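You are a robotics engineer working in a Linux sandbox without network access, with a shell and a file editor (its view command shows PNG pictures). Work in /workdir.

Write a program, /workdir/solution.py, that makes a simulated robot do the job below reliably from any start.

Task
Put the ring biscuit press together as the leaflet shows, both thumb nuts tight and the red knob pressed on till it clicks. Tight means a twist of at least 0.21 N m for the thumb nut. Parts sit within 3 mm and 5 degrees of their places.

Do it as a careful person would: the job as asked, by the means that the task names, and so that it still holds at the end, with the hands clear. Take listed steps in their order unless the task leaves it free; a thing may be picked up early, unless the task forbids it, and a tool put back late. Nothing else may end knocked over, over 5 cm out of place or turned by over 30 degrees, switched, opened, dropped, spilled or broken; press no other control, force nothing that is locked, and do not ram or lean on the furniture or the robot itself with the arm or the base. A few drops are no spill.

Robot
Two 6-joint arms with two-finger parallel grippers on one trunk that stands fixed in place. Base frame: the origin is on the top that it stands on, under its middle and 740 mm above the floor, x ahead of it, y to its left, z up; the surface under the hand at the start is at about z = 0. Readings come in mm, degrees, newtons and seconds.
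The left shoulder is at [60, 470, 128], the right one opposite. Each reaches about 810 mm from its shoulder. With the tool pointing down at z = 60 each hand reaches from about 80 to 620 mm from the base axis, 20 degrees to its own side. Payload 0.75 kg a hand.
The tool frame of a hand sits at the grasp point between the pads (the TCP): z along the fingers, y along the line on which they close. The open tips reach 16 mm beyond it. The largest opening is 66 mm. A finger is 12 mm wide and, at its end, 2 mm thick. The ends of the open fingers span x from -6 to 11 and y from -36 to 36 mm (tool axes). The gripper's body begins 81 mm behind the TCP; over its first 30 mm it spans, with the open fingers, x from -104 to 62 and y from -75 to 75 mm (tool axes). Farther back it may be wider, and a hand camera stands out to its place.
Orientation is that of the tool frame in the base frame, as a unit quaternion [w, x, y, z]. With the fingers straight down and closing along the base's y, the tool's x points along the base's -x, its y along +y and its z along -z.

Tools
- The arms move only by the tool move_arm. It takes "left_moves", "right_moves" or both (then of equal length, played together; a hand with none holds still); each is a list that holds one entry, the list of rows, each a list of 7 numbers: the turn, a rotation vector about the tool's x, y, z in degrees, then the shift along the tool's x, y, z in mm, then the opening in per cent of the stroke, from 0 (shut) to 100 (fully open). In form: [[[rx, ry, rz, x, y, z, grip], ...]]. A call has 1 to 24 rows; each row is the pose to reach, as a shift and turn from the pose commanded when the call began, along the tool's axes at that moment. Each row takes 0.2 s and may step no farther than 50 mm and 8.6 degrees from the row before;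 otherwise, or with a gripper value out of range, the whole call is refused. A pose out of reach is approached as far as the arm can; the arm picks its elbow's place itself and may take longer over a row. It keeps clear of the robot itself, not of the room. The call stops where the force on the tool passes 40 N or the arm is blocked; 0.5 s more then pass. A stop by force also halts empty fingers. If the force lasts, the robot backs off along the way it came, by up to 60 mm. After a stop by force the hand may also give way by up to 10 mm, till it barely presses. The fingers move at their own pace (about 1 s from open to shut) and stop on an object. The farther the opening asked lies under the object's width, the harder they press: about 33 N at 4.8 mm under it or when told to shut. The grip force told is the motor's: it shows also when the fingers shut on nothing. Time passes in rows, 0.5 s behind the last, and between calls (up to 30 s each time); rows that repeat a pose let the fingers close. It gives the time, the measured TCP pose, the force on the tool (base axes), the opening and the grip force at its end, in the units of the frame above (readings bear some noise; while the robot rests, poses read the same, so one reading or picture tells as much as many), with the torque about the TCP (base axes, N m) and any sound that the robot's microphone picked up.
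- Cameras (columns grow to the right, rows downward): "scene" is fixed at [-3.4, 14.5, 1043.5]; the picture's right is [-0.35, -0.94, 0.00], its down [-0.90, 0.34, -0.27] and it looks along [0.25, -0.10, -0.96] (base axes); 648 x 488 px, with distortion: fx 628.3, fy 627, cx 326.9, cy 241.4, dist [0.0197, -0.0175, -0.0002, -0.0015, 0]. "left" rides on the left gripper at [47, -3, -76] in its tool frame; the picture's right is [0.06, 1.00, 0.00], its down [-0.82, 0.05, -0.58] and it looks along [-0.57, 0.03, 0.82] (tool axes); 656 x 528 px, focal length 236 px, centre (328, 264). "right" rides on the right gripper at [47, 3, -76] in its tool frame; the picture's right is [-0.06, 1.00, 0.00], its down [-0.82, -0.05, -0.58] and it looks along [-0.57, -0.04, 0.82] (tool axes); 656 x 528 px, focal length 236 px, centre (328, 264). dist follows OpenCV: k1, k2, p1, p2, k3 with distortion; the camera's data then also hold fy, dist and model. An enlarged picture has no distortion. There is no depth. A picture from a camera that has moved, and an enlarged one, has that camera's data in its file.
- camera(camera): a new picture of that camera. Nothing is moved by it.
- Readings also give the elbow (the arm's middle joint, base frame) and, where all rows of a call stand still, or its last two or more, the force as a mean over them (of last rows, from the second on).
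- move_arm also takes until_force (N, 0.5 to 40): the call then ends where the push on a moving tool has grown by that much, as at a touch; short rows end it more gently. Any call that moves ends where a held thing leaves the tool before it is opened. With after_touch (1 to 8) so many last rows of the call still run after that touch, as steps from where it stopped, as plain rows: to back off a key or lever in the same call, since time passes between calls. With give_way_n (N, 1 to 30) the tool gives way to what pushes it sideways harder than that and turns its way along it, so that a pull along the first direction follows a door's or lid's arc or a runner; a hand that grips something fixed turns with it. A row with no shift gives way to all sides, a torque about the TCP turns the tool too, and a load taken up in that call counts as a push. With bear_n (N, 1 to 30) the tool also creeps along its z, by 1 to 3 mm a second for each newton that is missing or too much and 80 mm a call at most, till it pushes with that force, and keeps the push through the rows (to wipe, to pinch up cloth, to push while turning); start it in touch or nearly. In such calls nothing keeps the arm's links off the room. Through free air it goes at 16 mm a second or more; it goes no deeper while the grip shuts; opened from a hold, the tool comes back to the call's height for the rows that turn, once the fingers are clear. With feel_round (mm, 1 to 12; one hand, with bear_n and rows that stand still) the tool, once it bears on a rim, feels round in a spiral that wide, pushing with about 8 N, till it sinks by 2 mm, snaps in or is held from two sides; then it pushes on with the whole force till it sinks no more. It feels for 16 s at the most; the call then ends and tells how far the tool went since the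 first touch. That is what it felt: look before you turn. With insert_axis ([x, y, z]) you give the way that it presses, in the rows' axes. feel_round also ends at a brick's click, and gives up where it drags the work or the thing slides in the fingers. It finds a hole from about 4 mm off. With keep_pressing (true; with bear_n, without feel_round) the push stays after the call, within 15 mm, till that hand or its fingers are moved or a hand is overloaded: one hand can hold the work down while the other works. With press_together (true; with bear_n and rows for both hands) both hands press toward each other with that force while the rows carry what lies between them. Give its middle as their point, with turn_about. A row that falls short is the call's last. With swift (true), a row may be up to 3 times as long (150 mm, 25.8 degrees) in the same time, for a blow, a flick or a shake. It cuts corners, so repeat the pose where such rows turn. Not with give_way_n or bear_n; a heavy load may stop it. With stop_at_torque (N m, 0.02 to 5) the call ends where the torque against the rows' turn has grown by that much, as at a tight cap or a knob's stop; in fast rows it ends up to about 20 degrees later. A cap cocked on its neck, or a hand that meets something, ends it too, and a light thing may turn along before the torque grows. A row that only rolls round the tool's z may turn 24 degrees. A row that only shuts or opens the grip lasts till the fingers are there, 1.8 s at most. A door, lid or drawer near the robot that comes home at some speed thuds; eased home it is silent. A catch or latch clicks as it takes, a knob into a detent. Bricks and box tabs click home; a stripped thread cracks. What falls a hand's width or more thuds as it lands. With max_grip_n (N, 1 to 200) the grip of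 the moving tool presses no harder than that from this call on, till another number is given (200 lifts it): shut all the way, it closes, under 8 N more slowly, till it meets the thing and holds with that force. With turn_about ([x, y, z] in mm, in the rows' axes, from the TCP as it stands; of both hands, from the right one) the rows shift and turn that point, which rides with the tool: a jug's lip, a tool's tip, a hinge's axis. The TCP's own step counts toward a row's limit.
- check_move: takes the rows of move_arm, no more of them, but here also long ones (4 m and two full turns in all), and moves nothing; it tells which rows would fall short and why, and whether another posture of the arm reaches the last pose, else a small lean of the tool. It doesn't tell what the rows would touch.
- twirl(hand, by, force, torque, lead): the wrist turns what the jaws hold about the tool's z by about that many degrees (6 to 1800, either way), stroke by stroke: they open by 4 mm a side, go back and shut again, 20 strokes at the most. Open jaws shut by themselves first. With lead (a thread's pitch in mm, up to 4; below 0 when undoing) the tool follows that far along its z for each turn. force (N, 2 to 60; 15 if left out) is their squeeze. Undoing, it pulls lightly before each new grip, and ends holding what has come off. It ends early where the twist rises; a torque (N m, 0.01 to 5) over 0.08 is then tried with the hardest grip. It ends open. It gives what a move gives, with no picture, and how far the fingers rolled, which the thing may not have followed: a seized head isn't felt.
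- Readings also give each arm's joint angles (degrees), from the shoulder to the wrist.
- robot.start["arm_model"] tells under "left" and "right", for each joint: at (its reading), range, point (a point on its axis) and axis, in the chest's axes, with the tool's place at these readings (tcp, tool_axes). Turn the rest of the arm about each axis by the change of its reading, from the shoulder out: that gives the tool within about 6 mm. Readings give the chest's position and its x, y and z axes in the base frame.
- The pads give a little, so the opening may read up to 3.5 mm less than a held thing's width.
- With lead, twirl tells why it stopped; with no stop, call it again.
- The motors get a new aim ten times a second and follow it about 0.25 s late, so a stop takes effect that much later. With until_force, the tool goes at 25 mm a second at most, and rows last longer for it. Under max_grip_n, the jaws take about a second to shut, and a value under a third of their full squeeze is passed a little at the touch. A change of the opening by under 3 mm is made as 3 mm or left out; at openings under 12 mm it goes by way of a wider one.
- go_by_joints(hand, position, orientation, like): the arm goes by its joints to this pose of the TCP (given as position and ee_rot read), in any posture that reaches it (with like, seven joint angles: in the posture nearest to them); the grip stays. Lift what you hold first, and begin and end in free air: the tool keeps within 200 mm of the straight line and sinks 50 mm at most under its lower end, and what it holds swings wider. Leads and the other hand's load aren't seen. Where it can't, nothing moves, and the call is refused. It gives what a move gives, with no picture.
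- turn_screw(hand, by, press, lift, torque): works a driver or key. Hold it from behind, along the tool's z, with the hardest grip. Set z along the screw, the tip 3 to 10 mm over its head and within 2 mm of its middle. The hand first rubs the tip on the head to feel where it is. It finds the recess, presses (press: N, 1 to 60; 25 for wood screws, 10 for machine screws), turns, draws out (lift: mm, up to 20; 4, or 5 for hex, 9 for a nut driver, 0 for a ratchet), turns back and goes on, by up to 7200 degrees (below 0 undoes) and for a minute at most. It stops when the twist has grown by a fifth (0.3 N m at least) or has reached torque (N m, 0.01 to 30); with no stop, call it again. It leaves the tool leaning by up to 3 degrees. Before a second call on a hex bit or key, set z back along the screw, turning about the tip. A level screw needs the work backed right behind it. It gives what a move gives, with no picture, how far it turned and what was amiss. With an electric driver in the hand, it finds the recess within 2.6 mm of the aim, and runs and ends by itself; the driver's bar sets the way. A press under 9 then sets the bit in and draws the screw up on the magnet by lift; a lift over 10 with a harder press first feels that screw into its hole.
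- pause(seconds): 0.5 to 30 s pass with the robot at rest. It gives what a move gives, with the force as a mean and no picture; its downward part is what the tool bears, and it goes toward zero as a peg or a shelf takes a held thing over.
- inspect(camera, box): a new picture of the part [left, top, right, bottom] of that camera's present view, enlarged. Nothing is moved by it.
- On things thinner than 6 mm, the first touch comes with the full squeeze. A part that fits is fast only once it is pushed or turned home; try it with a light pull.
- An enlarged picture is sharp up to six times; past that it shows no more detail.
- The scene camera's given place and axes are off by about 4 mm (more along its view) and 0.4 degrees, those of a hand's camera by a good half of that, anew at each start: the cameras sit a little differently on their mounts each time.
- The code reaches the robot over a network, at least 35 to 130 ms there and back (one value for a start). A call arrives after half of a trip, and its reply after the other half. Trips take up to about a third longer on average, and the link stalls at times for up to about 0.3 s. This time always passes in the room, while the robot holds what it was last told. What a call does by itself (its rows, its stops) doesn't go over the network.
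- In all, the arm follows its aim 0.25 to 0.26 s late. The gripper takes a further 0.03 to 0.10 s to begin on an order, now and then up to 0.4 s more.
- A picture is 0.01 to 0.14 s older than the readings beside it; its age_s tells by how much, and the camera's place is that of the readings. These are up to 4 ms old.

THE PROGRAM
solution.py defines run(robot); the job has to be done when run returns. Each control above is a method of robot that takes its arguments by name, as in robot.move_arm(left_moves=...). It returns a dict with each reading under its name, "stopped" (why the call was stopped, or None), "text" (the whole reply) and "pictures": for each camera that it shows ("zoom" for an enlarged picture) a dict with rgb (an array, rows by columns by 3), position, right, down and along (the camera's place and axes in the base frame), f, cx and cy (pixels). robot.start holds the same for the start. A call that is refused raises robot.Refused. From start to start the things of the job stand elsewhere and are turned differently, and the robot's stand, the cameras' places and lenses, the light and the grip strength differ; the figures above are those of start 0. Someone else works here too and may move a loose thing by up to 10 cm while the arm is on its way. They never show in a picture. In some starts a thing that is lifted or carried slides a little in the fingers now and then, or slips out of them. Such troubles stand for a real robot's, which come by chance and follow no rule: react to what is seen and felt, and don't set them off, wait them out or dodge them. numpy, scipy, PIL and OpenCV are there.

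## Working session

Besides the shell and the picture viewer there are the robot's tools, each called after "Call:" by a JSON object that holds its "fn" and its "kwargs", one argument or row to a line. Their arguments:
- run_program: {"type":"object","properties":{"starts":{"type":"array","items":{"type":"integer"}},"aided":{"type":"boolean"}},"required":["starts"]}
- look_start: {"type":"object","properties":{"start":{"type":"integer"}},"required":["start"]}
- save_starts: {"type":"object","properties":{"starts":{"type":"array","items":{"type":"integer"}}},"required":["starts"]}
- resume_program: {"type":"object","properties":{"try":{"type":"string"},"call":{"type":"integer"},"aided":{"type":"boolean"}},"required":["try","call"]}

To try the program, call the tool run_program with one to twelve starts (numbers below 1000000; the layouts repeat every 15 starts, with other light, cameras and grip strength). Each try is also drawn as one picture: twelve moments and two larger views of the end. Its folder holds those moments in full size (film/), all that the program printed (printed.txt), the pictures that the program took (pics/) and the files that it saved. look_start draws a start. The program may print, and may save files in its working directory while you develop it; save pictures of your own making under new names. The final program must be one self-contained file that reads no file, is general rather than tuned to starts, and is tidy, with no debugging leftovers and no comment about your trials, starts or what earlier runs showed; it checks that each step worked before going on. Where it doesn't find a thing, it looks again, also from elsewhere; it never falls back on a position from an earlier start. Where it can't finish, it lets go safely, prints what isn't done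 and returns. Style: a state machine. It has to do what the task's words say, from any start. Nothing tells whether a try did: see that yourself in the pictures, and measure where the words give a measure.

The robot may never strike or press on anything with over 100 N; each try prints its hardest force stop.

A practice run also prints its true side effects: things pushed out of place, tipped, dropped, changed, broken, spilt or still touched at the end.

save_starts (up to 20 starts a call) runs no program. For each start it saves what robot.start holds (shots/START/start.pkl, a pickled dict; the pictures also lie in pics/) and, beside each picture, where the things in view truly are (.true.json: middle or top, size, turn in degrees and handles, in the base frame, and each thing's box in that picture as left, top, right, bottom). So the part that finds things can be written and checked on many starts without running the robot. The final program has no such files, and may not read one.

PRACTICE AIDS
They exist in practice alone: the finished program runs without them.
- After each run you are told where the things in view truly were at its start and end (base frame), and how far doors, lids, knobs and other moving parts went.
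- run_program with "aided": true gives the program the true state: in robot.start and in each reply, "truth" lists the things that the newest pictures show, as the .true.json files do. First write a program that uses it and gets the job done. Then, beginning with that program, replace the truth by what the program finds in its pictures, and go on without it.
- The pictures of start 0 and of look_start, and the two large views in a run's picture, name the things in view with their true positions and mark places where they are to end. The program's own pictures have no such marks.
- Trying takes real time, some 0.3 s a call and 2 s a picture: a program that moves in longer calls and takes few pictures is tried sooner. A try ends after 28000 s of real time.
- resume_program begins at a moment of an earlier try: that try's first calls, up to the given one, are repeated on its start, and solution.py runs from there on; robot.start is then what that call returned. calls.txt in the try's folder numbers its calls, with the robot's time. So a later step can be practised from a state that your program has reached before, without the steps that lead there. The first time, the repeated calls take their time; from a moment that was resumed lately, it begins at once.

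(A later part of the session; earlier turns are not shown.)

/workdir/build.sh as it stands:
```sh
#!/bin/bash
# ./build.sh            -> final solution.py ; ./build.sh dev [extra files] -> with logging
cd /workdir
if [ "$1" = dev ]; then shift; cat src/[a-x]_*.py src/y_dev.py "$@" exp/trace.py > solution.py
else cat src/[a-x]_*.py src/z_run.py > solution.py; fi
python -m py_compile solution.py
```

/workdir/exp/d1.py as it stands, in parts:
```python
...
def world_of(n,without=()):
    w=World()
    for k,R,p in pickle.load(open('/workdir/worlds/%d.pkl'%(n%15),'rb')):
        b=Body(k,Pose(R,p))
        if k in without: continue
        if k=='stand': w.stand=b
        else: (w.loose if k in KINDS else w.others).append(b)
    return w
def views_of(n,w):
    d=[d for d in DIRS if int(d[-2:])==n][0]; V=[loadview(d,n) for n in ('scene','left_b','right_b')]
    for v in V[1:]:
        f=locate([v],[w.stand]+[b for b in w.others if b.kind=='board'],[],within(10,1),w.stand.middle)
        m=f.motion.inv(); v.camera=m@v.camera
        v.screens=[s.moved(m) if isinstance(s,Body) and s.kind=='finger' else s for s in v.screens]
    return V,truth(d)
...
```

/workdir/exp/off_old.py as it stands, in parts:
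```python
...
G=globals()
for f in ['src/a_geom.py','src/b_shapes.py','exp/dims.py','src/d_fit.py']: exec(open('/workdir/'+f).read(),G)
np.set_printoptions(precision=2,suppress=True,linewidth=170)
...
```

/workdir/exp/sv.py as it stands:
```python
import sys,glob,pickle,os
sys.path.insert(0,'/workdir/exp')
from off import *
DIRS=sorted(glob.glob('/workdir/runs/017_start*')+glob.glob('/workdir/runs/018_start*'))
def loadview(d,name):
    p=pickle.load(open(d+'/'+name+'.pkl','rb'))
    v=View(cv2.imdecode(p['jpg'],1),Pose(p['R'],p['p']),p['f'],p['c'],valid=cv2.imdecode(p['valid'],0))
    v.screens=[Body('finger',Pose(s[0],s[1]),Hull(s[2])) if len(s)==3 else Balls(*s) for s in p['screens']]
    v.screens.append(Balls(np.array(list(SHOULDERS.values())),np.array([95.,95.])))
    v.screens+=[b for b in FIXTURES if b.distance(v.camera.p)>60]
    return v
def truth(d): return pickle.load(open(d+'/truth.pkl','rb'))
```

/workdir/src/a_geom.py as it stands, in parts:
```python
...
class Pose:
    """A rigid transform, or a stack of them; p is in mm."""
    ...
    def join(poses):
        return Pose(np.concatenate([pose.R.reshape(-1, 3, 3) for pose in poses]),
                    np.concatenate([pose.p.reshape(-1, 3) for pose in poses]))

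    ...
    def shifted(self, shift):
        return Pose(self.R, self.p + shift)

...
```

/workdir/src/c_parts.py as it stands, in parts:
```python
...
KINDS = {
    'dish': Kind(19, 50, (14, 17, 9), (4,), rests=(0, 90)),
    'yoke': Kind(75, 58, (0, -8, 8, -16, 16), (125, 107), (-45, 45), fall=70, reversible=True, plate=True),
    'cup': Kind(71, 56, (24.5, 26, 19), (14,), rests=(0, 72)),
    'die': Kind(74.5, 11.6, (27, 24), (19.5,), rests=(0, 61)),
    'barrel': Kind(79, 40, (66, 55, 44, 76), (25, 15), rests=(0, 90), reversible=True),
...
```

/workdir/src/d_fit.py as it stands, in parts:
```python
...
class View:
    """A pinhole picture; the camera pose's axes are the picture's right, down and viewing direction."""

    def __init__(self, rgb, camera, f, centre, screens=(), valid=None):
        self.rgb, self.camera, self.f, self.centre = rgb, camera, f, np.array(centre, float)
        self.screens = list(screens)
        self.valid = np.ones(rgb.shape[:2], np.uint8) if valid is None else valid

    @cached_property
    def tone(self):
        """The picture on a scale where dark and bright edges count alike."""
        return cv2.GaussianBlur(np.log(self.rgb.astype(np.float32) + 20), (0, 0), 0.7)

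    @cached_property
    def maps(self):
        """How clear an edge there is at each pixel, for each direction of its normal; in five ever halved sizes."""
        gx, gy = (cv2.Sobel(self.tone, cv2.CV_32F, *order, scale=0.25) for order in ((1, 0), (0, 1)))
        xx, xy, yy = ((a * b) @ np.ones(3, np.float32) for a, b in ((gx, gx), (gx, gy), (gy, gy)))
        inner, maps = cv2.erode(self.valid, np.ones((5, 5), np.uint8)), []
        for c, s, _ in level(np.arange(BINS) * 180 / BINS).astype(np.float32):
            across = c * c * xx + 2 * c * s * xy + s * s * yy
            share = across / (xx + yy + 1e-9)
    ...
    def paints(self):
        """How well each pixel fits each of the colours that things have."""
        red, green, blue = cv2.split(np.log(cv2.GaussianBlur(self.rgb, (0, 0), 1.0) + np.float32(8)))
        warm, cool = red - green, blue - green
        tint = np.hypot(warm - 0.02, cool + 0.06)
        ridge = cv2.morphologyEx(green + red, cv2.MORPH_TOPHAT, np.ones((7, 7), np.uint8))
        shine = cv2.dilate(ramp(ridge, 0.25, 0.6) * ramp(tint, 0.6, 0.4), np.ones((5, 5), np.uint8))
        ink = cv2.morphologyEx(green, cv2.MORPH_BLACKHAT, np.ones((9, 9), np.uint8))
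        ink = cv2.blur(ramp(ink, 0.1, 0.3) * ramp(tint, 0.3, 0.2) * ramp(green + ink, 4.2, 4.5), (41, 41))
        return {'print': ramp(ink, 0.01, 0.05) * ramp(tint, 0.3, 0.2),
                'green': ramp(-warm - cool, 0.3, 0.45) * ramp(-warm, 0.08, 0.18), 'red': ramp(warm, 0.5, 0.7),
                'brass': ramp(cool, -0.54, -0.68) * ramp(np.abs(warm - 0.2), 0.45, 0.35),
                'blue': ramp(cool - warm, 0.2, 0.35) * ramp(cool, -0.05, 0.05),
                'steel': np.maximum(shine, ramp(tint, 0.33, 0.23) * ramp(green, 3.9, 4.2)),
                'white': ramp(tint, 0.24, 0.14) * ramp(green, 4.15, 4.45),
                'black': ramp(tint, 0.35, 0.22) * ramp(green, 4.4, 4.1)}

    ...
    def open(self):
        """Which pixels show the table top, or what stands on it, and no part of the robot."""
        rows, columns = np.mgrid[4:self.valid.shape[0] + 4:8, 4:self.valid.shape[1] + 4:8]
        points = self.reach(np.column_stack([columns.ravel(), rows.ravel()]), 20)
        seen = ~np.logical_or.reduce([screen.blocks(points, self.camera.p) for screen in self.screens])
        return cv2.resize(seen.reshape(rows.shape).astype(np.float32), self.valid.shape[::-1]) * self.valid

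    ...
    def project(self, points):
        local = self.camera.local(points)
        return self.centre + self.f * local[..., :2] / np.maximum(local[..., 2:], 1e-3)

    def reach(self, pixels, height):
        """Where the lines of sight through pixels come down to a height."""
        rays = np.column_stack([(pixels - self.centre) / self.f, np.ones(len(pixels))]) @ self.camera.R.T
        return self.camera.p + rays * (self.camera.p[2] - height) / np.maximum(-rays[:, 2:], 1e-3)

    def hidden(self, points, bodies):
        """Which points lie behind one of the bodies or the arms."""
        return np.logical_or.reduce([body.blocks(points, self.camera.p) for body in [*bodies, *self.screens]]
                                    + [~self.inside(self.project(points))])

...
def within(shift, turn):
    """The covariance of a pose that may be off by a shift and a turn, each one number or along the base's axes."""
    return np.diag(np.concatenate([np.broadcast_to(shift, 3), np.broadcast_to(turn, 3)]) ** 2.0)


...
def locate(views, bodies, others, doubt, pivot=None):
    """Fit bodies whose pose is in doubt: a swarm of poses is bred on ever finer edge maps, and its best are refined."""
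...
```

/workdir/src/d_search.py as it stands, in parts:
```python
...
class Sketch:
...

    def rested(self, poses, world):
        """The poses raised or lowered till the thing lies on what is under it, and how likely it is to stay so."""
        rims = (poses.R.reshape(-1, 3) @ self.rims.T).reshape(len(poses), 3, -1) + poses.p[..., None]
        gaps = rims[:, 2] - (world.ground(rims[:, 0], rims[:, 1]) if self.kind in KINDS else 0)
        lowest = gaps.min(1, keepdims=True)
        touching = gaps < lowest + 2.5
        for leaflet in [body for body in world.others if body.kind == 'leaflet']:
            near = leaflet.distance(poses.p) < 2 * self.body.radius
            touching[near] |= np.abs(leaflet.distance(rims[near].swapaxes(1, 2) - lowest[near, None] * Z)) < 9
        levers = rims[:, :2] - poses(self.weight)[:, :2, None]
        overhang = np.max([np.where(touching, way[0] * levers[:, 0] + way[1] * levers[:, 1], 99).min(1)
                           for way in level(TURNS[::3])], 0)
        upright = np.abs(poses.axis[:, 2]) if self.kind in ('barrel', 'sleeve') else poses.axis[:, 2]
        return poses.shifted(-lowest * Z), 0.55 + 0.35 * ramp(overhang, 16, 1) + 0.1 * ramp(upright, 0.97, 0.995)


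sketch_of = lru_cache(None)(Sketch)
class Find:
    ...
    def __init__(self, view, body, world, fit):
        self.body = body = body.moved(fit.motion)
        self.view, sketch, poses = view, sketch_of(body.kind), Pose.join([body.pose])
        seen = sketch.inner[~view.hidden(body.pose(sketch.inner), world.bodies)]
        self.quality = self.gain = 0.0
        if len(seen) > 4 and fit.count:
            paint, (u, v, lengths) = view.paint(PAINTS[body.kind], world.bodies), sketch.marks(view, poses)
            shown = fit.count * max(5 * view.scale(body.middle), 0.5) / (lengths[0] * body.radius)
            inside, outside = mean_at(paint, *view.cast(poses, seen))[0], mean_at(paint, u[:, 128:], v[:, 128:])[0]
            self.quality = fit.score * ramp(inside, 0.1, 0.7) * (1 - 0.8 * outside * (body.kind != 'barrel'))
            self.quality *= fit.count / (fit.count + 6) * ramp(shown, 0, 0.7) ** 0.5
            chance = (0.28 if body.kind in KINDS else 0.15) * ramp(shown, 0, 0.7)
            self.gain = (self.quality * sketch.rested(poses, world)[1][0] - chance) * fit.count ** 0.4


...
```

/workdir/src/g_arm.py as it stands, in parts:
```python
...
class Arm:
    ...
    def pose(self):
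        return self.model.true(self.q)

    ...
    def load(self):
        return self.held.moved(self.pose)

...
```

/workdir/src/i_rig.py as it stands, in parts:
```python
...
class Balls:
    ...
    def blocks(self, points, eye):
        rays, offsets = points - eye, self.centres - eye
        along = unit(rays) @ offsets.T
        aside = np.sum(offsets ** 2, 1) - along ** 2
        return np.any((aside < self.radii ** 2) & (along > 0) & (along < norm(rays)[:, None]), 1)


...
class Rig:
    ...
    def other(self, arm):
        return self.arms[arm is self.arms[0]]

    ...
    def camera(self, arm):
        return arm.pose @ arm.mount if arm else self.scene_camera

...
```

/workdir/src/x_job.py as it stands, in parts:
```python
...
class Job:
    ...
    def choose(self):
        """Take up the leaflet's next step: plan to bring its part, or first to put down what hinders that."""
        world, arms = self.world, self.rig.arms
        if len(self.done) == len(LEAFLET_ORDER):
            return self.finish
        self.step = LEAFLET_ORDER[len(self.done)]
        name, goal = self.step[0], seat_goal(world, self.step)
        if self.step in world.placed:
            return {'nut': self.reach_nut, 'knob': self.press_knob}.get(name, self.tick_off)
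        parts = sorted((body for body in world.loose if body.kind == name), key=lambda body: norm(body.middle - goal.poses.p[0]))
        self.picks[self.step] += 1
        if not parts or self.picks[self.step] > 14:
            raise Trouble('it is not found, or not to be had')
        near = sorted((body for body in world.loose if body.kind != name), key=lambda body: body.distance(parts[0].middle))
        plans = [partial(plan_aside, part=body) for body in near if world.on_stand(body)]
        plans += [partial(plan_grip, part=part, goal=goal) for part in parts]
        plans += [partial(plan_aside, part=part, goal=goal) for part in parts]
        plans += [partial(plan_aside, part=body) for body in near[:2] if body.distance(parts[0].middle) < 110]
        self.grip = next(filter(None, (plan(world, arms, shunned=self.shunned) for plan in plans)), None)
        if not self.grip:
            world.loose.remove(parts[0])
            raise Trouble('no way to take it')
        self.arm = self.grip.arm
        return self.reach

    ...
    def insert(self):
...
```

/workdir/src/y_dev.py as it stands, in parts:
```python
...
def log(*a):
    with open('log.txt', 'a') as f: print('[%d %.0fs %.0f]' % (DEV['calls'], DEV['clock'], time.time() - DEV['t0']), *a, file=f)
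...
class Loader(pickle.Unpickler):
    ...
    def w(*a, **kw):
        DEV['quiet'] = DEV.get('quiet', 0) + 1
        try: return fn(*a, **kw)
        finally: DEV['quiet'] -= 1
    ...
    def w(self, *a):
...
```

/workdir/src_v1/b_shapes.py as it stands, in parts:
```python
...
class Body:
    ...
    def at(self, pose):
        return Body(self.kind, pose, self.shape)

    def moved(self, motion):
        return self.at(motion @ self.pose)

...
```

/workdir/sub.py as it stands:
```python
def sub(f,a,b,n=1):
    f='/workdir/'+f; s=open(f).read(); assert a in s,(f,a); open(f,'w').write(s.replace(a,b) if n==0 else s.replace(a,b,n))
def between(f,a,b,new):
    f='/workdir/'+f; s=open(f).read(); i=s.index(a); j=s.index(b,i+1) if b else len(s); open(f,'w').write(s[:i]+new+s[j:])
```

```bash
cd /workdir && export OMP_NUM_THREADS=1 OPENBLAS_NUM_THREADS=1; (MOCKD=a python exp/mock.py 0 1 2 3 4 5 6 > /tmp/ma.txt 2>&1 & MOCKD=b python exp/mock.py 8 9 10 11 12 13 14 > /tmp/mb.txt 2>&1 &) ; cat > exp/feat2.py <<'E'
import pickle,numpy as np,sys
from scipy.optimize import minimize
R=pickle.load(open('/tmp/f1.pkl','rb'))+pickle.load(open('/tmp/f2.pkl','rb'))
ramp=lambda v,a,b:np.clip((v-a)/(b-a),0,1)
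def old(f,k):
    if f is None: return 0
    q=f['score']*ramp(f['inside'],.1,.7)*(1-.8*f['outside']*(k!='barrel'))*f['count']/(f['count']+6)*ramp(f['shown'],0,.7)**.5
    return (q*f['odds']-.28*ramp(f['shown'],0,.7))*f['count']**.4
def new(f,k,a=0.16,b=0.5,key='clut2',p=1):
    if f is None: return 0
    q=f['score']*ramp(f['inside'],.1,.7)*(1-.8*f['outside']*(k!='barrel'))*f['count']/(f['count']+6)*ramp(f['shown'],0,.7)**.5
    return (q*f['odds']**p-(a+b*f[key])*ramp(f['shown'],0,.7))*f['count']**.4
def report(g,show=False):
    out=[]
    for n in sorted({r['n'] for r in R}):
        for k in dict.fromkeys(r['kind'] for r in R):
            C=[(sum(g(f,k) for f in r['fs']),r) for r in R if r['n']==n and r['kind']==k]
            t=max([c for c,r in C if r['label'][0]<27 and r['label'][1]<15],default=-9); far=max([c for c,r in C if r['label'][0]>=35],default=-9); wrong=max([c for c,r in C if r['label'][0]<35 and r['label'][1]>=15],default=-9)
            out.append((t,far,wrong))
            if show and (t<1.5 or far>0.5 or wrong>t-0.3): print(n,k,'true %.1f far %.1f wrong %.1f'%(t,far,wrong))
    o=np.array(out); ok=o[:,0]>-9
    print('true<.6:',(o[ok,0]<.6).sum(),'far>.6:',(o[:,1]>.6).sum(),'far>1.5',(o[:,1]>1.5).sum(),'far>true',(o[:,1]>np.maximum(o[:,0],.6)).sum(),'wrong>true',(o[ok,2]>o[ok,0]).sum(),'median true %.1f'%np.median(o[:,0]))
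if __name__=='__main__':
  for key in('clut','clut2'):
    print(key,'true',np.percentile([f[key] for r in R if r['label'][0]<27 and r['label'][1]<15 for f in r['fs'] if f],[10,50,90]).round(2),'false',np.percentile([f[key] for r in R if r['label'][0]>35 for f in r['fs'] if f],[10,50,90]).round(2))
  report(old)
  for key in('clut','clut2'):
    for a,b in((0.2,0.3),(0.16,0.5),(0.12,0.7),(0.08,1.0)):
      for p in (1,2):
        print(key,a,b,p,end=' '); report(lambda f,k:new(f,k,a,b,key,p))
E
python exp/feat2.py
```

```text
clut true [0.25 0.37 0.49] false [0.24 0.36 0.5 ]
clut2 true [0.14 0.21 0.34] false [0.15 0.27 0.4 ]
true<.6: 2 far>.6: 43 far>1.5 19 far>true 5 wrong>true 4 median true 5.0
clut 0.2 0.3 1 true<.6: 5 far>.6: 31 far>1.5 14 far>true 4 wrong>true 4 median true 4.4
clut 0.2 0.3 2 true<.6: 15 far>.6: 23 far>1.5 10 far>true 6 wrong>true 5 median true 3.9
clut 0.16 0.5 1 true<.6: 7 far>.6: 25 far>1.5 8 far>true 2 wrong>true 4 median true 3.9
clut 0.16 0.5 2 true<.6: 20 far>.6: 17 far>1.5 6 far>true 3 wrong>true 6 median true 3.3
clut 0.12 0.7 1 true<.6: 11 far>.6: 19 far>1.5 6 far>true 0 wrong>true 4 median true 3.3
clut 0.12 0.7 2 true<.6: 23 far>.6: 11 far>1.5 5 far>true 2 wrong>true 6 median true 2.8
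clut 0.08 1.0 1 true<.6: 28 far>.6: 11 far>1.5 4 far>true 2 wrong>true 4 median true 2.1
clut 0.08 1.0 2 true<.6: 39 far>.6: 7 far>1.5 4 far>true 3 wrong>true 7 median true 1.8
clut2 0.2 0.3 1 true<.6: 2 far>.6: 46 far>1.5 22 far>true 5 wrong>true 4 median true 5.1
clut2 0.2 0.3 2 true<.6: 6 far>.6: 35 far>1.5 13 far>true 6 wrong>true 5 median true 4.6
clut2 0.16 0.5 1 true<.6: 4 far>.6: 44 far>1.5 22 far>true 4 wrong>true 4 median true 4.9
clut2 0.16 0.5 2 true<.6: 7 far>.6: 34 far>1.5 14 far>true 5 wrong>true 5 median true 4.5
clut2 0.12 0.7 1 true<.6: 4 far>.6: 40 far>1.5 23 far>true 5 wrong>true 4 median true 4.6
clut2 0.12 0.7 2 true<.6: 10 far>.6: 32 far>1.5 14 far>true 5 wrong>true 6 median true 4.4
clut2 0.08 1.0 1 true<.6: 11 far>.6: 34 far>1.5 19 far>true 3 wrong>true 5 median true 4.2
clut2 0.08 1.0 2 true<.6: 18 far>.6: 27 far>1.5 9 far>true 5 wrong>true 8 median true 3.9
```

```bash
cd /workdir && cat > /tmp/a.py <<'E'
import sys; sys.path.insert(0,'/workdir/exp')
from feat2 import *
for n in sorted({r['n'] for r in R}):
    for k in dict.fromkeys(r['kind'] for r in R):
        C=[(sum(old(f,k) for f in r['fs']),r) for r in R if r['n']==n and r['kind']==k]
        far=max([x for x in C if x[1]['label'][0]>=35],default=(-9,0),key=lambda x:x[0]); t=max([x for x in C if x[1]['label'][0]<27 and x[1]['label'][1]<15],default=(-9,0),key=lambda x:x[0])
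        fmt=lambda r:str(r['fs'][0]['middle'].round())+' t%.0f '%r['fs'][0]['tilt']+' | '.join('s%.2f i%.1f o%.1f c%.2f n%d sh%.1f mm%.1f'%(f['score'],f['inside'],f['outside'],f['clut2'],f['count'],f['shown'],f['scale']) for f in r['fs'] if f)
        if far[0]>1.0: print(n,k,'FAR %.1f'%far[0],'true %.1f'%t[0],fmt(far[1]))
        if -9<t[0]<2: print(n,k,'  TRUE %.1f'%t[0],fmt(t[1]))
E
python /tmp/a.py; cat /tmp/ma.txt /tmp/mb.txt
```

```text
15 yoke FAR 2.4 true 4.6 [529. -67.   5.] t1 s0.53 i0.9 o0.4 c0.45 n66 sh0.4 mm1.1 | s0.80 i1.0 o0.4 c0.37 n86 sh0.4 mm0.9 | s0.77 i0.8 o0.5 c0.37 n55 sh0.3 mm1.1
15 bridge FAR 1.9 true 8.2 [322. 264.  11.] t2 s0.46 i0.8 o0.0 c0.10 n136 sh0.7 mm0.8 | s0.43 i0.7 o0.0 c0.14 n120 sh0.8 mm0.9
15 dish FAR 2.1 true 6.7 [488. -34.  23.] t138 s0.61 i1.0 o0.2 c0.44 n95 sh1.0 mm0.8 | s0.73 i0.9 o0.2 c0.52 n48 sh0.6 mm1.0 | s0.75 i1.0 o0.2 c0.48 n77 sh1.0 mm1.0
15 plunger   TRUE 0.0 [388. -91.  22.] t84 s0.58 i0.8 o0.0 c0.25 n111 sh1.0 mm0.8 | s0.53 i1.0 o0.0 c0.29 n100 sh1.0 mm0.9
15 die   TRUE 1.7 [ 250. -364.   23.] t1 s0.65 i1.0 o0.2 c0.39 n116 sh0.8 mm0.6
15 barrel FAR 1.2 true 0.6 [ 502. -139.   19.] t91 s0.49 i0.8 o0.2 c0.45 n68 sh0.8 mm1.1 | s0.44 i0.6 o0.1 c0.32 n86 sh0.7 mm0.8 | s0.39 i0.7 o0.3 c0.37 n80 sh0.8 mm1.0
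15 barrel   TRUE 0.6 [ 416. -255.   52.] t1 s0.53 i0.8 o0.2 c0.27 n116 sh1.0 mm0.8
16 bridge FAR 2.5 true 8.7 [256. 261.  14.] t1 s0.48 i0.7 o0.2 c0.10 n195 sh1.0 mm0.8 | s0.58 i0.8 o0.1 c0.07 n140 sh0.7 mm0.7
16 dish FAR 1.3 true 6.2 [433. -19.  24.] t138 s0.74 i1.0 o0.2 c0.34 n78 sh0.9 mm1.0 | s0.22 i0.7 o0.4 c0.23 n58 sh0.8 mm0.8 | s0.69 i0.8 o0.2 c0.40 n51 sh0.6 mm1.0
16 barrel FAR 1.3 true 3.4 [ 234. -496.   48.] t27 s0.46 i0.8 o0.9 c0.40 n141 sh1.0 mm0.7 | s0.44 i0.7 o0.7 c0.31 n192 sh1.0 mm0.5
17 bridge FAR 2.7 true 5.2 [257. 243.  13.] t1 s0.48 i0.7 o0.0 c0.11 n192 sh1.0 mm0.7 | s0.50 i0.7 o0.1 c0.11 n189 sh1.0 mm0.8
18 bridge FAR 1.3 true 9.8 [252. 229.  14.] t1 s0.52 i0.7 o0.1 c0.12 n188 sh1.0 mm0.8 | s0.46 i0.7 o0.1 c0.12 n193 sh1.0 mm0.7
18 dish FAR 1.8 true 7.5 [ 233. -447.   27.] t119 s0.62 i0.8 o0.1 c0.15 n140 sh1.0 mm0.6 | s0.44 i0.9 o0.1 c0.26 n121 sh1.0 mm0.7
18 sleeve FAR 1.4 true 6.6 [359. 352.  14.] t86 s0.64 i0.9 o0.0 c0.17 n69 sh1.0 mm0.8
18 barrel FAR 2.6 true 3.5 [464. 223.  45.] t44 s0.60 i1.0 o0.2 c0.25 n107 sh1.0 mm0.9 | s0.59 i0.9 o0.5 c0.26 n61 sh0.9 mm0.9
19 bridge FAR 1.6 true 7.9 [444. -84.  18.] t86 s0.60 i0.6 o0.0 c0.23 n125 sh0.8 mm0.9 | s0.44 i0.5 o0.1 c0.25 n167 sh1.0 mm0.8 | s0.49 i0.7 o0.1 c0.25 n61 sh0.4 mm0.9
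19 dish FAR 5.0 true 6.5 [436. 136.  26.] t114 s0.82 i1.0 o0.2 c0.33 n76 sh0.9 mm0.9 | s0.75 i1.0 o0.3 c0.34 n105 sh1.0 mm0.8 | s0.85 i0.9 o0.1 c0.22 n77 sh0.9 mm0.9
19 die FAR 1.2 true 4.7 [215. 611.  24.] t43 s0.79 i0.6 o0.1 c0.13 n102 sh0.9 mm0.7
19 barrel   TRUE 1.4 [ 286. -481.   20.] t90 s0.61 i0.8 o0.4 c0.33 n109 sh1.0 mm0.9 | s0.55 i0.6 o0.4 c0.29 n125 sh1.0 mm0.8
19 knob   TRUE 1.9 [ 376. -381.   18.] t9 s0.51 i1.0 o0.0 c0.21 n56 sh0.9 mm0.9 | s0.59 i1.0 o0.0 c0.17 n45 sh0.9 mm0.9
20 bridge FAR 1.1 true 7.3 [297. 223.  24.] t88 s0.56 i0.7 o0.1 c0.20 n175 sh1.0 mm0.7 | s0.39 i0.7 o0.2 c0.34 n180 sh1.0 mm0.8 | s0.36 i0.5 o0.1 c0.26 n101 sh0.5 mm0.7
20 dish FAR 3.9 true 2.3 [485. 251.  26.] t116 s0.77 i1.0 o0.3 c0.27 n100 sh1.0 mm0.8 | s0.74 i0.9 o0.3 c0.35 n78 sh1.0 mm1.0 | s0.74 i0.7 o0.1 c0.26 n70 sh0.9 mm1.0
20 die   TRUE -0.2 [ 245. -259.   25.] t4 s0.76 i0.6 o0.2 c0.43 n125 sh1.0 mm0.7 | s0.81 i0.1 o0.1 c0.39 n133 sh1.0 mm0.7
20 barrel FAR 1.5 true 7.8 [ 144. -108.   46.] t172 s0.51 i1.0 o0.6 c0.20 n146 sh1.0 mm0.7
21 bridge FAR 1.1 true 2.9 [ 574. -127.   16.] t85 s0.77 i0.9 o0.2 c0.23 n62 sh0.5 mm1.1 | s0.28 i0.5 o0.0 c0.27 n58 sh0.4 mm0.9
21 dish FAR 1.5 true 10.5 [ 586. -250.   26.] t73 s0.79 i0.6 o0.1 c0.27 n87 sh1.0 mm0.9
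23 bridge FAR 1.3 true 5.2 [176. 263.  10.] t2 s0.61 i1.0 o0.2 c0.20 n147 sh0.6 mm0.6 | s0.46 i0.6 o0.0 c0.17 n204 sh1.0 mm0.7 | s0.45 i0.9 o0.2 c0.22 n27 sh0.1 mm0.7
23 dish FAR 1.8 true 10.5 [531.  96.  27.] t112 s0.82 i0.7 o0.2 c0.31 n102 sh1.0 mm0.8 | s0.44 i0.6 o0.3 c0.36 n76 sh1.0 mm1.0
23 plunger FAR 1.8 true 2.0 [ 526. -268.   65.] t26 s0.60 i1.0 o0.0 c0.25 n57 sh0.6 mm0.9 | s0.49 i1.0 o0.1 c0.20 n130 sh1.0 mm0.8
23 plunger   TRUE 2.0 [ 558. -278.   10.] t97 s0.78 i1.0 o0.1 c0.23 n104 sh1.0 mm0.8 | s0.75 i1.0 o0.0 c0.27 n42 sh0.6 mm1.1
23 barrel FAR 3.1 true 6.6 [542. 232.  23.] t86 s0.77 i1.0 o0.3 c0.18 n62 sh1.1 mm1.1 | s0.66 i1.0 o0.6 c0.11 n50 sh0.6 mm0.8
23 knob   TRUE 1.5 [ 434. -210.   24.] t4 s0.67 i1.0 o0.0 c0.22 n57 sh1.0 mm0.8 | s0.56 i0.0 o0.0 c0.32 n56 sh0.9 mm0.9 | s0.61 i1.0 o0.0 c0.16 n47 sh0.9 mm0.9
24 bridge FAR 1.6 true 7.8 [355. 326.  11.] t4 s0.45 i0.7 o0.2 c0.13 n152 sh0.8 mm0.8 | s0.44 i0.8 o0.2 c0.14 n135 sh0.8 mm0.8 | s0.42 i1.0 o0.2 c0.18 n47 sh0.3 mm0.8
24 dish FAR 1.9 true 9.8 [ 486. -203.   26.] t81 s0.72 i1.0 o0.2 c0.28 n77 sh1.0 mm1.0 | s0.56 i1.0 o0.2 c0.22 n103 sh1.0 mm0.8
24 barrel FAR 1.2 true -9.0 [ 469. -214.   47.] t10 s0.44 i0.7 o0.0 c0.27 n98 sh1.0 mm1.0 | s0.37 i0.7 o0.1 c0.19 n121 sh1.0 mm0.8
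25 cup   TRUE 1.0 [ 249. -193.   21.] t0 s0.72 i1.0 o0.0 c0.28 n179 sh1.0 mm0.8 | s0.84 i0.1 o0.0 c0.36 n212 sh1.0 mm0.7
25 dish FAR 3.3 true 11.6 [ 293. -405.   26.] t116 s0.72 i0.8 o0.1 c0.37 n107 sh1.0 mm0.7 | s0.68 i0.8 o0.2 c0.29 n100 sh1.0 mm0.8
25 die   TRUE 2.0 [ 246. -300.   21.] t14 s0.68 i1.0 o0.4 c0.32 n107 sh1.0 mm0.8 | s0.72 i1.0 o0.3 c0.32 n121 sh1.0 mm0.7
25 knob   TRUE 1.7 [433. -62.  17.] t6 s0.53 i0.7 o0.0 c0.19 n22 sh0.4 mm0.9 | s0.58 i1.0 o0.0 c0.19 n53 sh1.0 mm0.8
26 yoke   TRUE 0.8 [163. 237.  13.] t2 s0.69 i1.0 o0.1 c0.15 n95 sh0.3 mm0.6
26 dish FAR 1.5 true 7.2 [434.  69.  26.] t64 s0.77 i0.9 o0.2 c0.27 n44 sh0.8 mm0.9 | s0.56 i0.8 o0.2 c0.33 n68 sh0.9 mm0.7
28 dish FAR 4.2 true 2.1 [471. 217.  26.] t120 s0.75 i1.0 o0.3 c0.33 n79 sh1.0 mm1.0 | s0.74 i1.0 o0.3 c0.41 n87 sh1.0 mm0.9 | s0.88 i0.8 o0.1 c0.28 n74 sh0.9 mm0.9
28 barrel FAR 2.0 true -9.0 [ 484. -108.   24.] t83 s0.44 i1.0 o0.3 c0.27 n74 sh0.6 mm0.8 | s0.71 i0.9 o0.4 c0.32 n55 sh0.6 mm1.0
28 knob   TRUE 1.5 [ 402. -284.   25.] t5 s0.56 i1.0 o0.1 c0.28 n70 sh1.0 mm0.7 | s0.56 i1.0 o0.0 c0.25 n44 sh0.9 mm0.9
```

```bash
cd /workdir && export OMP_NUM_THREADS=1 OPENBLAS_NUM_THREADS=1; cat > /tmp/a.py <<'E'
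import sys; sys.path.insert(0,'/workdir/exp')
from d1 import *
from feat2 import R
for d in DIRS:
    n=int(d[-2:]); w=world_of(n); V,T=views_of(n,w); s=str(n)
    for v,name in zip(V,'slr'):
        L=np.log(cv2.GaussianBlur(v.rgb,(0,0),1.0)+np.float32(8)); s+=' %s med %.2f'%(name,np.median(L[...,1][v.open>0.5]))
        for k in('die','cup'):
            b=[b for b in w.loose if b.kind==k]
            if not b: continue
            b=b[0]
            if n==20 and k=='die': b=b.at(Pose(p=(245,-259,9)))
            f=locate([v],[b],[],within(5,3))
            if f.score<0.55: continue
            P=b.moved(f.motion).pose(sketch_of(k).inner); P=P[~v.hidden(P,[])]
            if len(P)<8: continue
            u=v.project(P).astype(int); c=np.median(L[u[:,1],u[:,0]],0); s+=' %s(g%.2f w%.2f c%.2f)'%(k,c[1],c[0]-c[1],c[2]-c[1])
    print(s)
E
python /tmp/a.py; cat /tmp/ma.txt /tmp/mb.txt
```

```text
15 s med 4.74 cup(g4.17 w0.24 c-1.04) l med 4.74 r med 4.66 die(g3.69 w-0.03 c0.01) cup(g4.29 w0.28 c-1.09)
16 s med 4.81 die(g3.99 w0.04 c-0.03) cup(g4.69 w0.33 c-1.00) l med 4.90 r med 4.68 die(g3.68 w-0.05 c0.00) cup(g4.09 w0.22 c-1.04)
17 s med 4.80 die(g3.94 w-0.07 c0.00) cup(g4.51 w0.24 c-1.07) l med 4.94 r med 4.90 die(g3.98 w0.02 c0.00) cup(g4.70 w0.27 c-1.06)
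18 s med 4.71 die(g3.55 w-0.01 c0.00) cup(g4.26 w0.21 c-1.15) l med 4.95 r med 4.72 die(g3.80 w-0.05 c-0.05) cup(g4.53 w0.26 c-1.11)
19 s med 5.00 die(g3.91 w-0.18 c0.01) cup(g4.45 w0.20 c-1.01) l med 5.00 r med 4.94 die(g4.13 w0.00 c-0.03) cup(g5.17 w0.24 c-1.01)
20 s med 5.06 die(g4.32 w0.01 c-0.03) cup(g5.00 w0.25 c-1.06) l med 5.12 r med 4.96 die(g4.44 w0.01 c-0.07) cup(g5.51 w0.01 c-0.21)
21 s med 4.66 die(g3.40 w0.06 c-0.05) cup(g4.09 w0.09 c-0.95) l med 4.72 cup(g4.11 w0.00 c-0.78) r med 4.63 die(g4.00 w0.00 c-0.03) cup(g5.40 w0.10 c-0.65)
23 s med 4.88 die(g4.12 w-0.08 c0.08) cup(g4.76 w0.24 c-1.01) l med 5.00 cup(g4.23 w0.04 c-0.78) r med 4.69 die(g3.90 w0.00 c0.03) cup(g4.53 w0.28 c-0.98)
24 s med 4.73 die(g3.88 w-0.07 c-0.01) cup(g4.38 w0.25 c-1.05) l med 4.86 cup(g4.09 w0.13 c-0.88) r med 4.63 die(g3.83 w-0.03 c0.00) cup(g4.28 w0.27 c-1.02)
25 s med 4.74 die(g3.68 w-0.01 c-0.07) cup(g4.33 w0.25 c-1.03) l med 4.77 r med 4.73 die(g3.82 w0.07 c-0.06) cup(g5.54 w0.01 c-0.36)
26 s med 4.76 die(g3.64 w0.04 c-0.05) cup(g4.26 w0.16 c-1.08) l med 4.82 r med 4.49 die(g3.53 w0.12 c-0.16) cup(g5.28 w0.17 c-0.51)
28 s med 4.91 die(g4.03 w0.00 c-0.05) cup(g4.41 w0.29 c-0.83) l med 4.77 r med 4.67 die(g3.89 w0.02 c-0.04) cup(g5.47 w0.09 c-0.50)
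A nut is tight: the twist was read as 0.30 N m.
A nut is tight: the twist was read as 0.30 N m.
The press is put together.
start 8 sim 548 pics 108 calls 367 cpu 61 done 12
A nut is tight: the twist was read as 0.30 N m.
A nut is tight: the twist was read as 0.30 N m.
The press is put together.
start 9 sim 514 pics 105 calls 344 cpu 69 done 12
```

```bash
cd /workdir && python - <<'E'
from sub import *
sub('src/d_fit.py','''    @cached_property
    def clutter(self):
        """How thickly edges lie round each pixel."""
        return cv2.blur(self.maps[0].max(0), (9, 9))

''','')
sub('src/d_fit.py',"'black': ramp(tint, 0.35, 0.22) * ramp(green, 4.4, 4.1)}","'black': ramp(tint, 0.35, 0.22) * ramp(green - max(np.median(green) - 4.7, 0), 4.4, 4.1)}")
sub('src/d_search.py',"""        return poses.shifted(-lowest * Z), 0.55 + 0.35 * ramp(overhang, 16, 1) + 0.1 * ramp(upright, 0.97, 0.995)""",
"""        odds = 0.55 + 0.35 * ramp(overhang, 16, 1) + 0.1 * ramp(upright, 0.97, 0.995)
        return poses.shifted(-lowest * Z), odds * np.where((np.abs(upright) < 0.85) & (self.kind == 'dish'), 0.75, 1)""")
sub('src/d_search.py',"""            chance = (0.28 if body.kind in KINDS else 0.15) * ramp(shown, 0, 0.7)
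            self.gain = (self.quality * sketch.rested(poses, world)[1][0] - chance) * fit.count ** 0.4""",
"""            behind = view.reach(view.project(body.pose(seen)), 0)
            printed = sum(other.blocks(behind, view.camera.p).mean() for other in world.others if other.kind == 'leaflet')
            chance = (0.28 + 0.1 * printed if body.kind in KINDS else 0.15) * ramp(shown, 0, 0.7)
            self.gain = max((self.quality * sketch.rested(poses, world)[1][0] - chance) * fit.count ** 0.4, -1.2)""")
sub('src/d_search.py',"""    def rested(self, poses, world):
        \"\"\"The poses raised or lowered till the thing lies on what is under it, and how likely it is to stay so.\"\"\"""","""    def rested(self, poses, world):
        \"\"\"The poses raised or lowered till the thing lies on what is under it, and how likely it is to stay so.
        The dish is too squat to stay on its side.\"\"\"""")
E
cat > lg.sh <<'E'
#!/bin/bash
# compact log: ./lg.sh file-or-run-prefix [extra regex to drop]
f=$1; [ -f "$f" ] || f=$(ls runs/$1*/log.txt)
grep -h -v -E "    move [lr]|STATE (reach |grasp|check_hold|carry|lift|inspect_part|verify|choose|insert|tick_off|spin|align)|${2:-XXXX}" $f | sed -E 's/ sd \[.*//; s/ +/ /g; s/\[ /[/g; s/ \]/]/g; s/^\[([0-9]+) [0-9]+s ([0-9]+)\]/\1 \2/; s/([0-9])\.([] ])/\1\2/g' | cut -c1-${W:-190}
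E
W=700 ./lg.sh /tmp/mocka/log.txt "in hand|gate|placed|turned|STATE" | head -40;  W=700 ./lg.sh /tmp/mockb/log.txt "in hand|gate|placed|turned|STATE|seat cost [0-3]" | head -60
```

```text
0 0 START 0
22 3 world: stand [371 -8 97] tilt 0; cup [247 -300 20] tilt 1; yoke [235 275 12] tilt 0; bridge [320 218 14] tilt 0; dish [243 -219 18] tilt 1; sleeve [385 278 51] tilt 1; sleeve [382 218 50] tilt 0; die [250 -364 23] tilt 1; nut [411 116 17] tilt 3; nut [449 230 8] tilt 1; barrel [503 -139 19] tilt 91; leaflet [603 -24 141] tilt 0; board [310 203 3] tilt 0; board [308 -282 4] tilt 0
145 27 plan dish [243 -219 18] tilt 1 right seat cost 2.4 pad [0 0 17] lean 52 pick q [81 22 119 -45 78 147] put q [45 29 102 83 32 -110] at [371.59 -7.89 15.83]
167 34 plan yoke [235 275 12] tilt 0 left seat cost 6.9 pad [-0 0 11.25] lean 23 pick q [-56 10 122 10 68 20] put q [-64 38 63 21 69 114] at [371.4 -7.92 71.83]
190 40 plan cup [247 -300 20] tilt 1 right seat cost 1.8 pad [0 0 26] lean 45 pick q [7 -3 149 60 56 -138] put q [46 23 95 50 36 -75] at [371.42 -7.92 67.83]
211 44 plan die [250 -364 23] tilt 1 right seat cost 0.4 pad [-0 0 27] lean 30 pick q [5 -23 157 43 39 -93] put q [50 26 81 23 50 -48] at [371.4 -7.92 71.33]
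0 0 START 8
22 3 world: stand [393 31 98] tilt 0; knob [434 -210 24] tilt 4; cup [295 -233 18] tilt 0; yoke [241 379 12] tilt 3; bridge [237 271 12] tilt 4; dish [295 -151 16] tilt 1; plunger [559 -280 11] tilt 96; sleeve [428 299 50] tilt 1; sleeve [429 359 50] tilt 179; die [295 -302 25] tilt 4; nut [472 203 11] tilt 37; nut [249 191 16] tilt 6; barrel [402 -140 51] tilt 0; leaflet [635 65 132] tilt 0; board [354 287 0] tilt 0; board [355 -224 2] tilt 0
42 12 plan yoke [241 379 12] tilt 3 left seat cost 5.7 pad [0 0 11.05] lean 15 pick q [-28 -4 139 2 58 6] put q [-49 33 70 -9 66 -141] at [392.91 30.73 73.09]
252 56 turning right lean 20 first -240.0 arc 135.0
315 63 turning left lean 0 first -292.5 arc 240.0
361 69 SOUND heard snap
362 70 SOUND heard snap
364 70 SOUND heard snap
365 70 SOUND heard snap
366 70 SOUND heard snap
367 71 END cpu 62
0 71 START 9
19 73 world: stand [383 19 95] tilt 0; knob [348 -302 25] tilt 5; cup [279 -238 18] tilt 2; yoke [240 354 12] tilt 1; bridge [354 292 14] tilt 1; dish [277 -158 15] tilt 3; plunger [349 -161 70] tilt 0; sleeve [421 292 50] tilt 177; sleeve [420 351 51] tilt 179; die [282 -306 25] tilt 5; nut [330 170 11] tilt 1; nut [461 229 11] tilt 44; barrel [471 -206 45] tilt 6; leaflet [618 29 131] tilt 0; board [339 -226 -2] tilt 0; board [343 280 4] tilt 0
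39 81 plan yoke [240 354 12] tilt 1 left seat cost 9.5 pad [8 0 11.05] lean 15 pick q [-50 -10 146 19 48 74] put q [-49 37 63 -14 74 -116] at [382.83 19.1 69.94]
239 153 turning left lean 0 first -292.5 arc 240.0
289 167 turning right lean 5 first -195.0 arc 217.5
338 176 SOUND heard snap
339 177 SOUND heard snap
341 177 SOUND heard snap
342 177 SOUND heard snap
343 177 SOUND heard snap
344 177 END cpu 131
0 177 START 10
18 180 world: stand [324 47 98] tilt 0; knob [436 -66 17] tilt 4; cup [249 -193 21] tilt 0; yoke [217 351 13] tilt 2; bridge [295 347 14] tilt 1; dish [251 -113 17] tilt 0; plunger [516 -203 11] tilt 96; sleeve [360 343 50] tilt 0; sleeve [364 403 50] tilt 179; die [247 -302 20] tilt 19; nut [403 224 14] tilt 91; nut [277 234 17] tilt 2; barrel [332 -135 51] tilt 0; leaflet [593 79 132] tilt 0; board [310 -185 2] tilt 0; board [285 333 2] tilt 0
38 190 plan yoke [217 351 13] tilt 2 left seat cost 4.4 pad [-0 0 10.73] lean 8 pick q [-42 -10 144 6 52 47] put q [-56 26 80 -5 68 -144] at [324.48 47.12 73.31]
128 209 plan plunger [516 -203 11] tilt 96 right seat cost 5.1 pad [-2.97 0 75.39] lean 83 pick q [22 48 56 20 82 23] put q [84 41 69 -85 83 110] at [324.48 47.23 102.81]
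```

```bash
cd /workdir && sleep 100; tail -n 12 /tmp/mocka/log.txt | cut -c1-200; tail -n 25 /tmp/mockb/log.txt | cut -c1-200; cat /tmp/ma.txt /tmp/mb.txt; pgrep -af mock
```

```text
[1026 726s 312] STATE search ('barrel', 0)
[1027 730s 313]    move r 14 to [ 290.04 -419.74  290.52] err [-0. -0.  0.] [ 0. -0. -0.] F [0 0 0] w 66.0
[1029 739s 314]    move l 37 to [330.3  387.11 267.71] err [ 0.01 -0.01  0.  ] [ 0. -0. -0.] F [0 0 0] w 66.0
[1039 739s 314] STATE search ('barrel', 0)
[1041 747s 315]    move l 37 to [290.04 419.74 290.52] err [-0.  0.  0.] [-0. -0.  0.] F [0 0 0] w 66.0
[1043 756s 316]    move r 37 to [ 330.16 -387.23  268.2 ] err [0.01 0.01 0.  ] [-0. -0.  0.] F [0 0 0] w 66.0
[1053 756s 316] STATE search ('barrel', 0)
[1055 765s 317]    move r 37 to [ 290.04 -419.74  290.52] err [-0. -0.  0.] [ 0. -0. -0.] F [0 0 0] w 66.0
[1056 768s 317]    move l 13 to [349.7  132.89 267.71] err [ 0.   -0.01 -0.  ] [ 0. -0.  0.] F [0 0 0] w 66.0
[1066 768s 318] STATE search ('barrel', 0)
[1067 772s 318]    move l 13 to [290.04 419.74 290.52] err [-0.01  0.   -0.  ] [-0.  0. -0.] F [0 0 0] w 66.0
[1068 775s 319]    move r 13 to [ 349.84 -132.77  268.2 ] err [ 0.    0.01 -0.  ] [-0. -0. -0.] F [0 0 0] w 66.0
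[100 124s 315] STATE insert ('die', 0)
[101 125s 315]    move r 1 to [265.14  30.73 125.26] err [-0.  0.  0.] [ 0. -0.  0.] F [0 0 0] w 11.6
[102 127s 315]    move r 6 to [265.14  30.73 112.26] err [-0.01  0.   -0.  ] [-0.  0.  0.] F [0 0 0] w 11.6
[102 127s 315]   gate 19.5 offset [ 0.   -0.03  0.  ] height 12.5 True
[103 128s 315]    move r 2 to [265.13  30.76  97.76] err [-0.01  0.   -0.  ] [-0.  0.  0.] F [0 0 0] w 11.6
[105 130s 315]    move r 3 to [239.34  21.5  133.47] err [-0.02 -0.    0.01] [-0.  0.  0.] F [0 0 0] w 19.6
[105 130s 315] STATE verify ('die', 0)
[107 130s 315]   placed [-0.   0.  74.5] tilt 0.0
[107 130s 315] STATE choose ('die', 0)
[107 130s 315] STATE tick_off ('die', 0)
[107 130s 315] STATE choose ('die', 0)
[107 130s 316]   plan barrel [ 359. -208.   52.] tilt 0 right seat cost 0.1 pad [-0.  0. 66.] lean 30 pick q [ 35.  -0. 125.  24.  30. -43.] put q [ 65.  18.  85.   9.  49. -19.] at [265.14  30.8   77
[107 130s 316] STATE reach ('barrel', 0)
[109 137s 317]    move l 27 to [131.71 111.99 200.16] err [-0.01 -0.    0.01] [-0. -0. -0.] F [0 0 0] w 66.0
[110 142s 318]    move r 22 to [ 346.91 -229.13  117.05] err [ 0.01 -0.   -0.01] [-0.  0. -0.] F [0 0 0] w 56.0
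[110 142s 318] STATE inspect_part ('barrel', 0)
[112 142s 318] STATE grasp ('barrel', 0)
[113 144s 318]    move r 3 to [ 353.1  -218.46   95.3 ] err [-0.  0. -0.] [-0.  0.  0.] F [0 0 0] w 56.0
[114 145s 318]    move r 3 to [ 358.54 -209.07   76.17] err [0.01 0.01 0.01] [ 0. -0.  0.] F [0 0 0] w 56.0
[115 146s 318]    move r 1 to [ 359.29 -207.79   73.56] err [0. 0. 0.] [ 0. -0.  0.] F [0 0 0] w 56.0
[116 147s 318] STATE lift ('barrel', 0)
[117 149s 319]    move r 7 to [ 359.29 -207.8   123.56] err [ 0.   -0.01  0.01] [-0. -0. -0.] F [0 0 0] w 40.0
[117 149s 319] STATE check_hold ('barrel', 0)
[118 149s 319]   in hand: pad [-0.01  0.   66.  ] axis [-0.5   0.   -0.87]
[118 149s 319] STATE carry ('barrel', 0)
A nut is tight: the twist was read as 0.30 N m.
A nut is tight: the twist was read as 0.30 N m.
The press is put together.
start 8 sim 548 pics 108 calls 367 cpu 61 done 12
A nut is tight: the twist was read as 0.30 N m.
A nut is tight: the twist was read as 0.30 N m.
The press is put together.
start 9 sim 514 pics 105 calls 344 cpu 69 done 12
A nut is tight: the twist was read as 0.30 N m.
Trouble at the nut: no clear way for the left arm
A nut is tight: the twist was read as 0.30 N m.
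The press is put together.
start 10 sim 570 pics 113 calls 381 cpu 102 done 12
```

```bash
cd /workdir && pkill -f mock.py; export OMP_NUM_THREADS=1 OPENBLAS_NUM_THREADS=1; python - <<'E'
from sub import *
sub('src/x_job.py',"""            world.loose.remove(parts[0])
            raise""","""            world.loose.remove(parts[0])
            world.ghosts.append(parts[0])
            raise""")
E
./build.sh dev; (nice -n 15 python exp/det.py > /tmp/d1.txt 2>&1 &)
```

```text
(no output)
```

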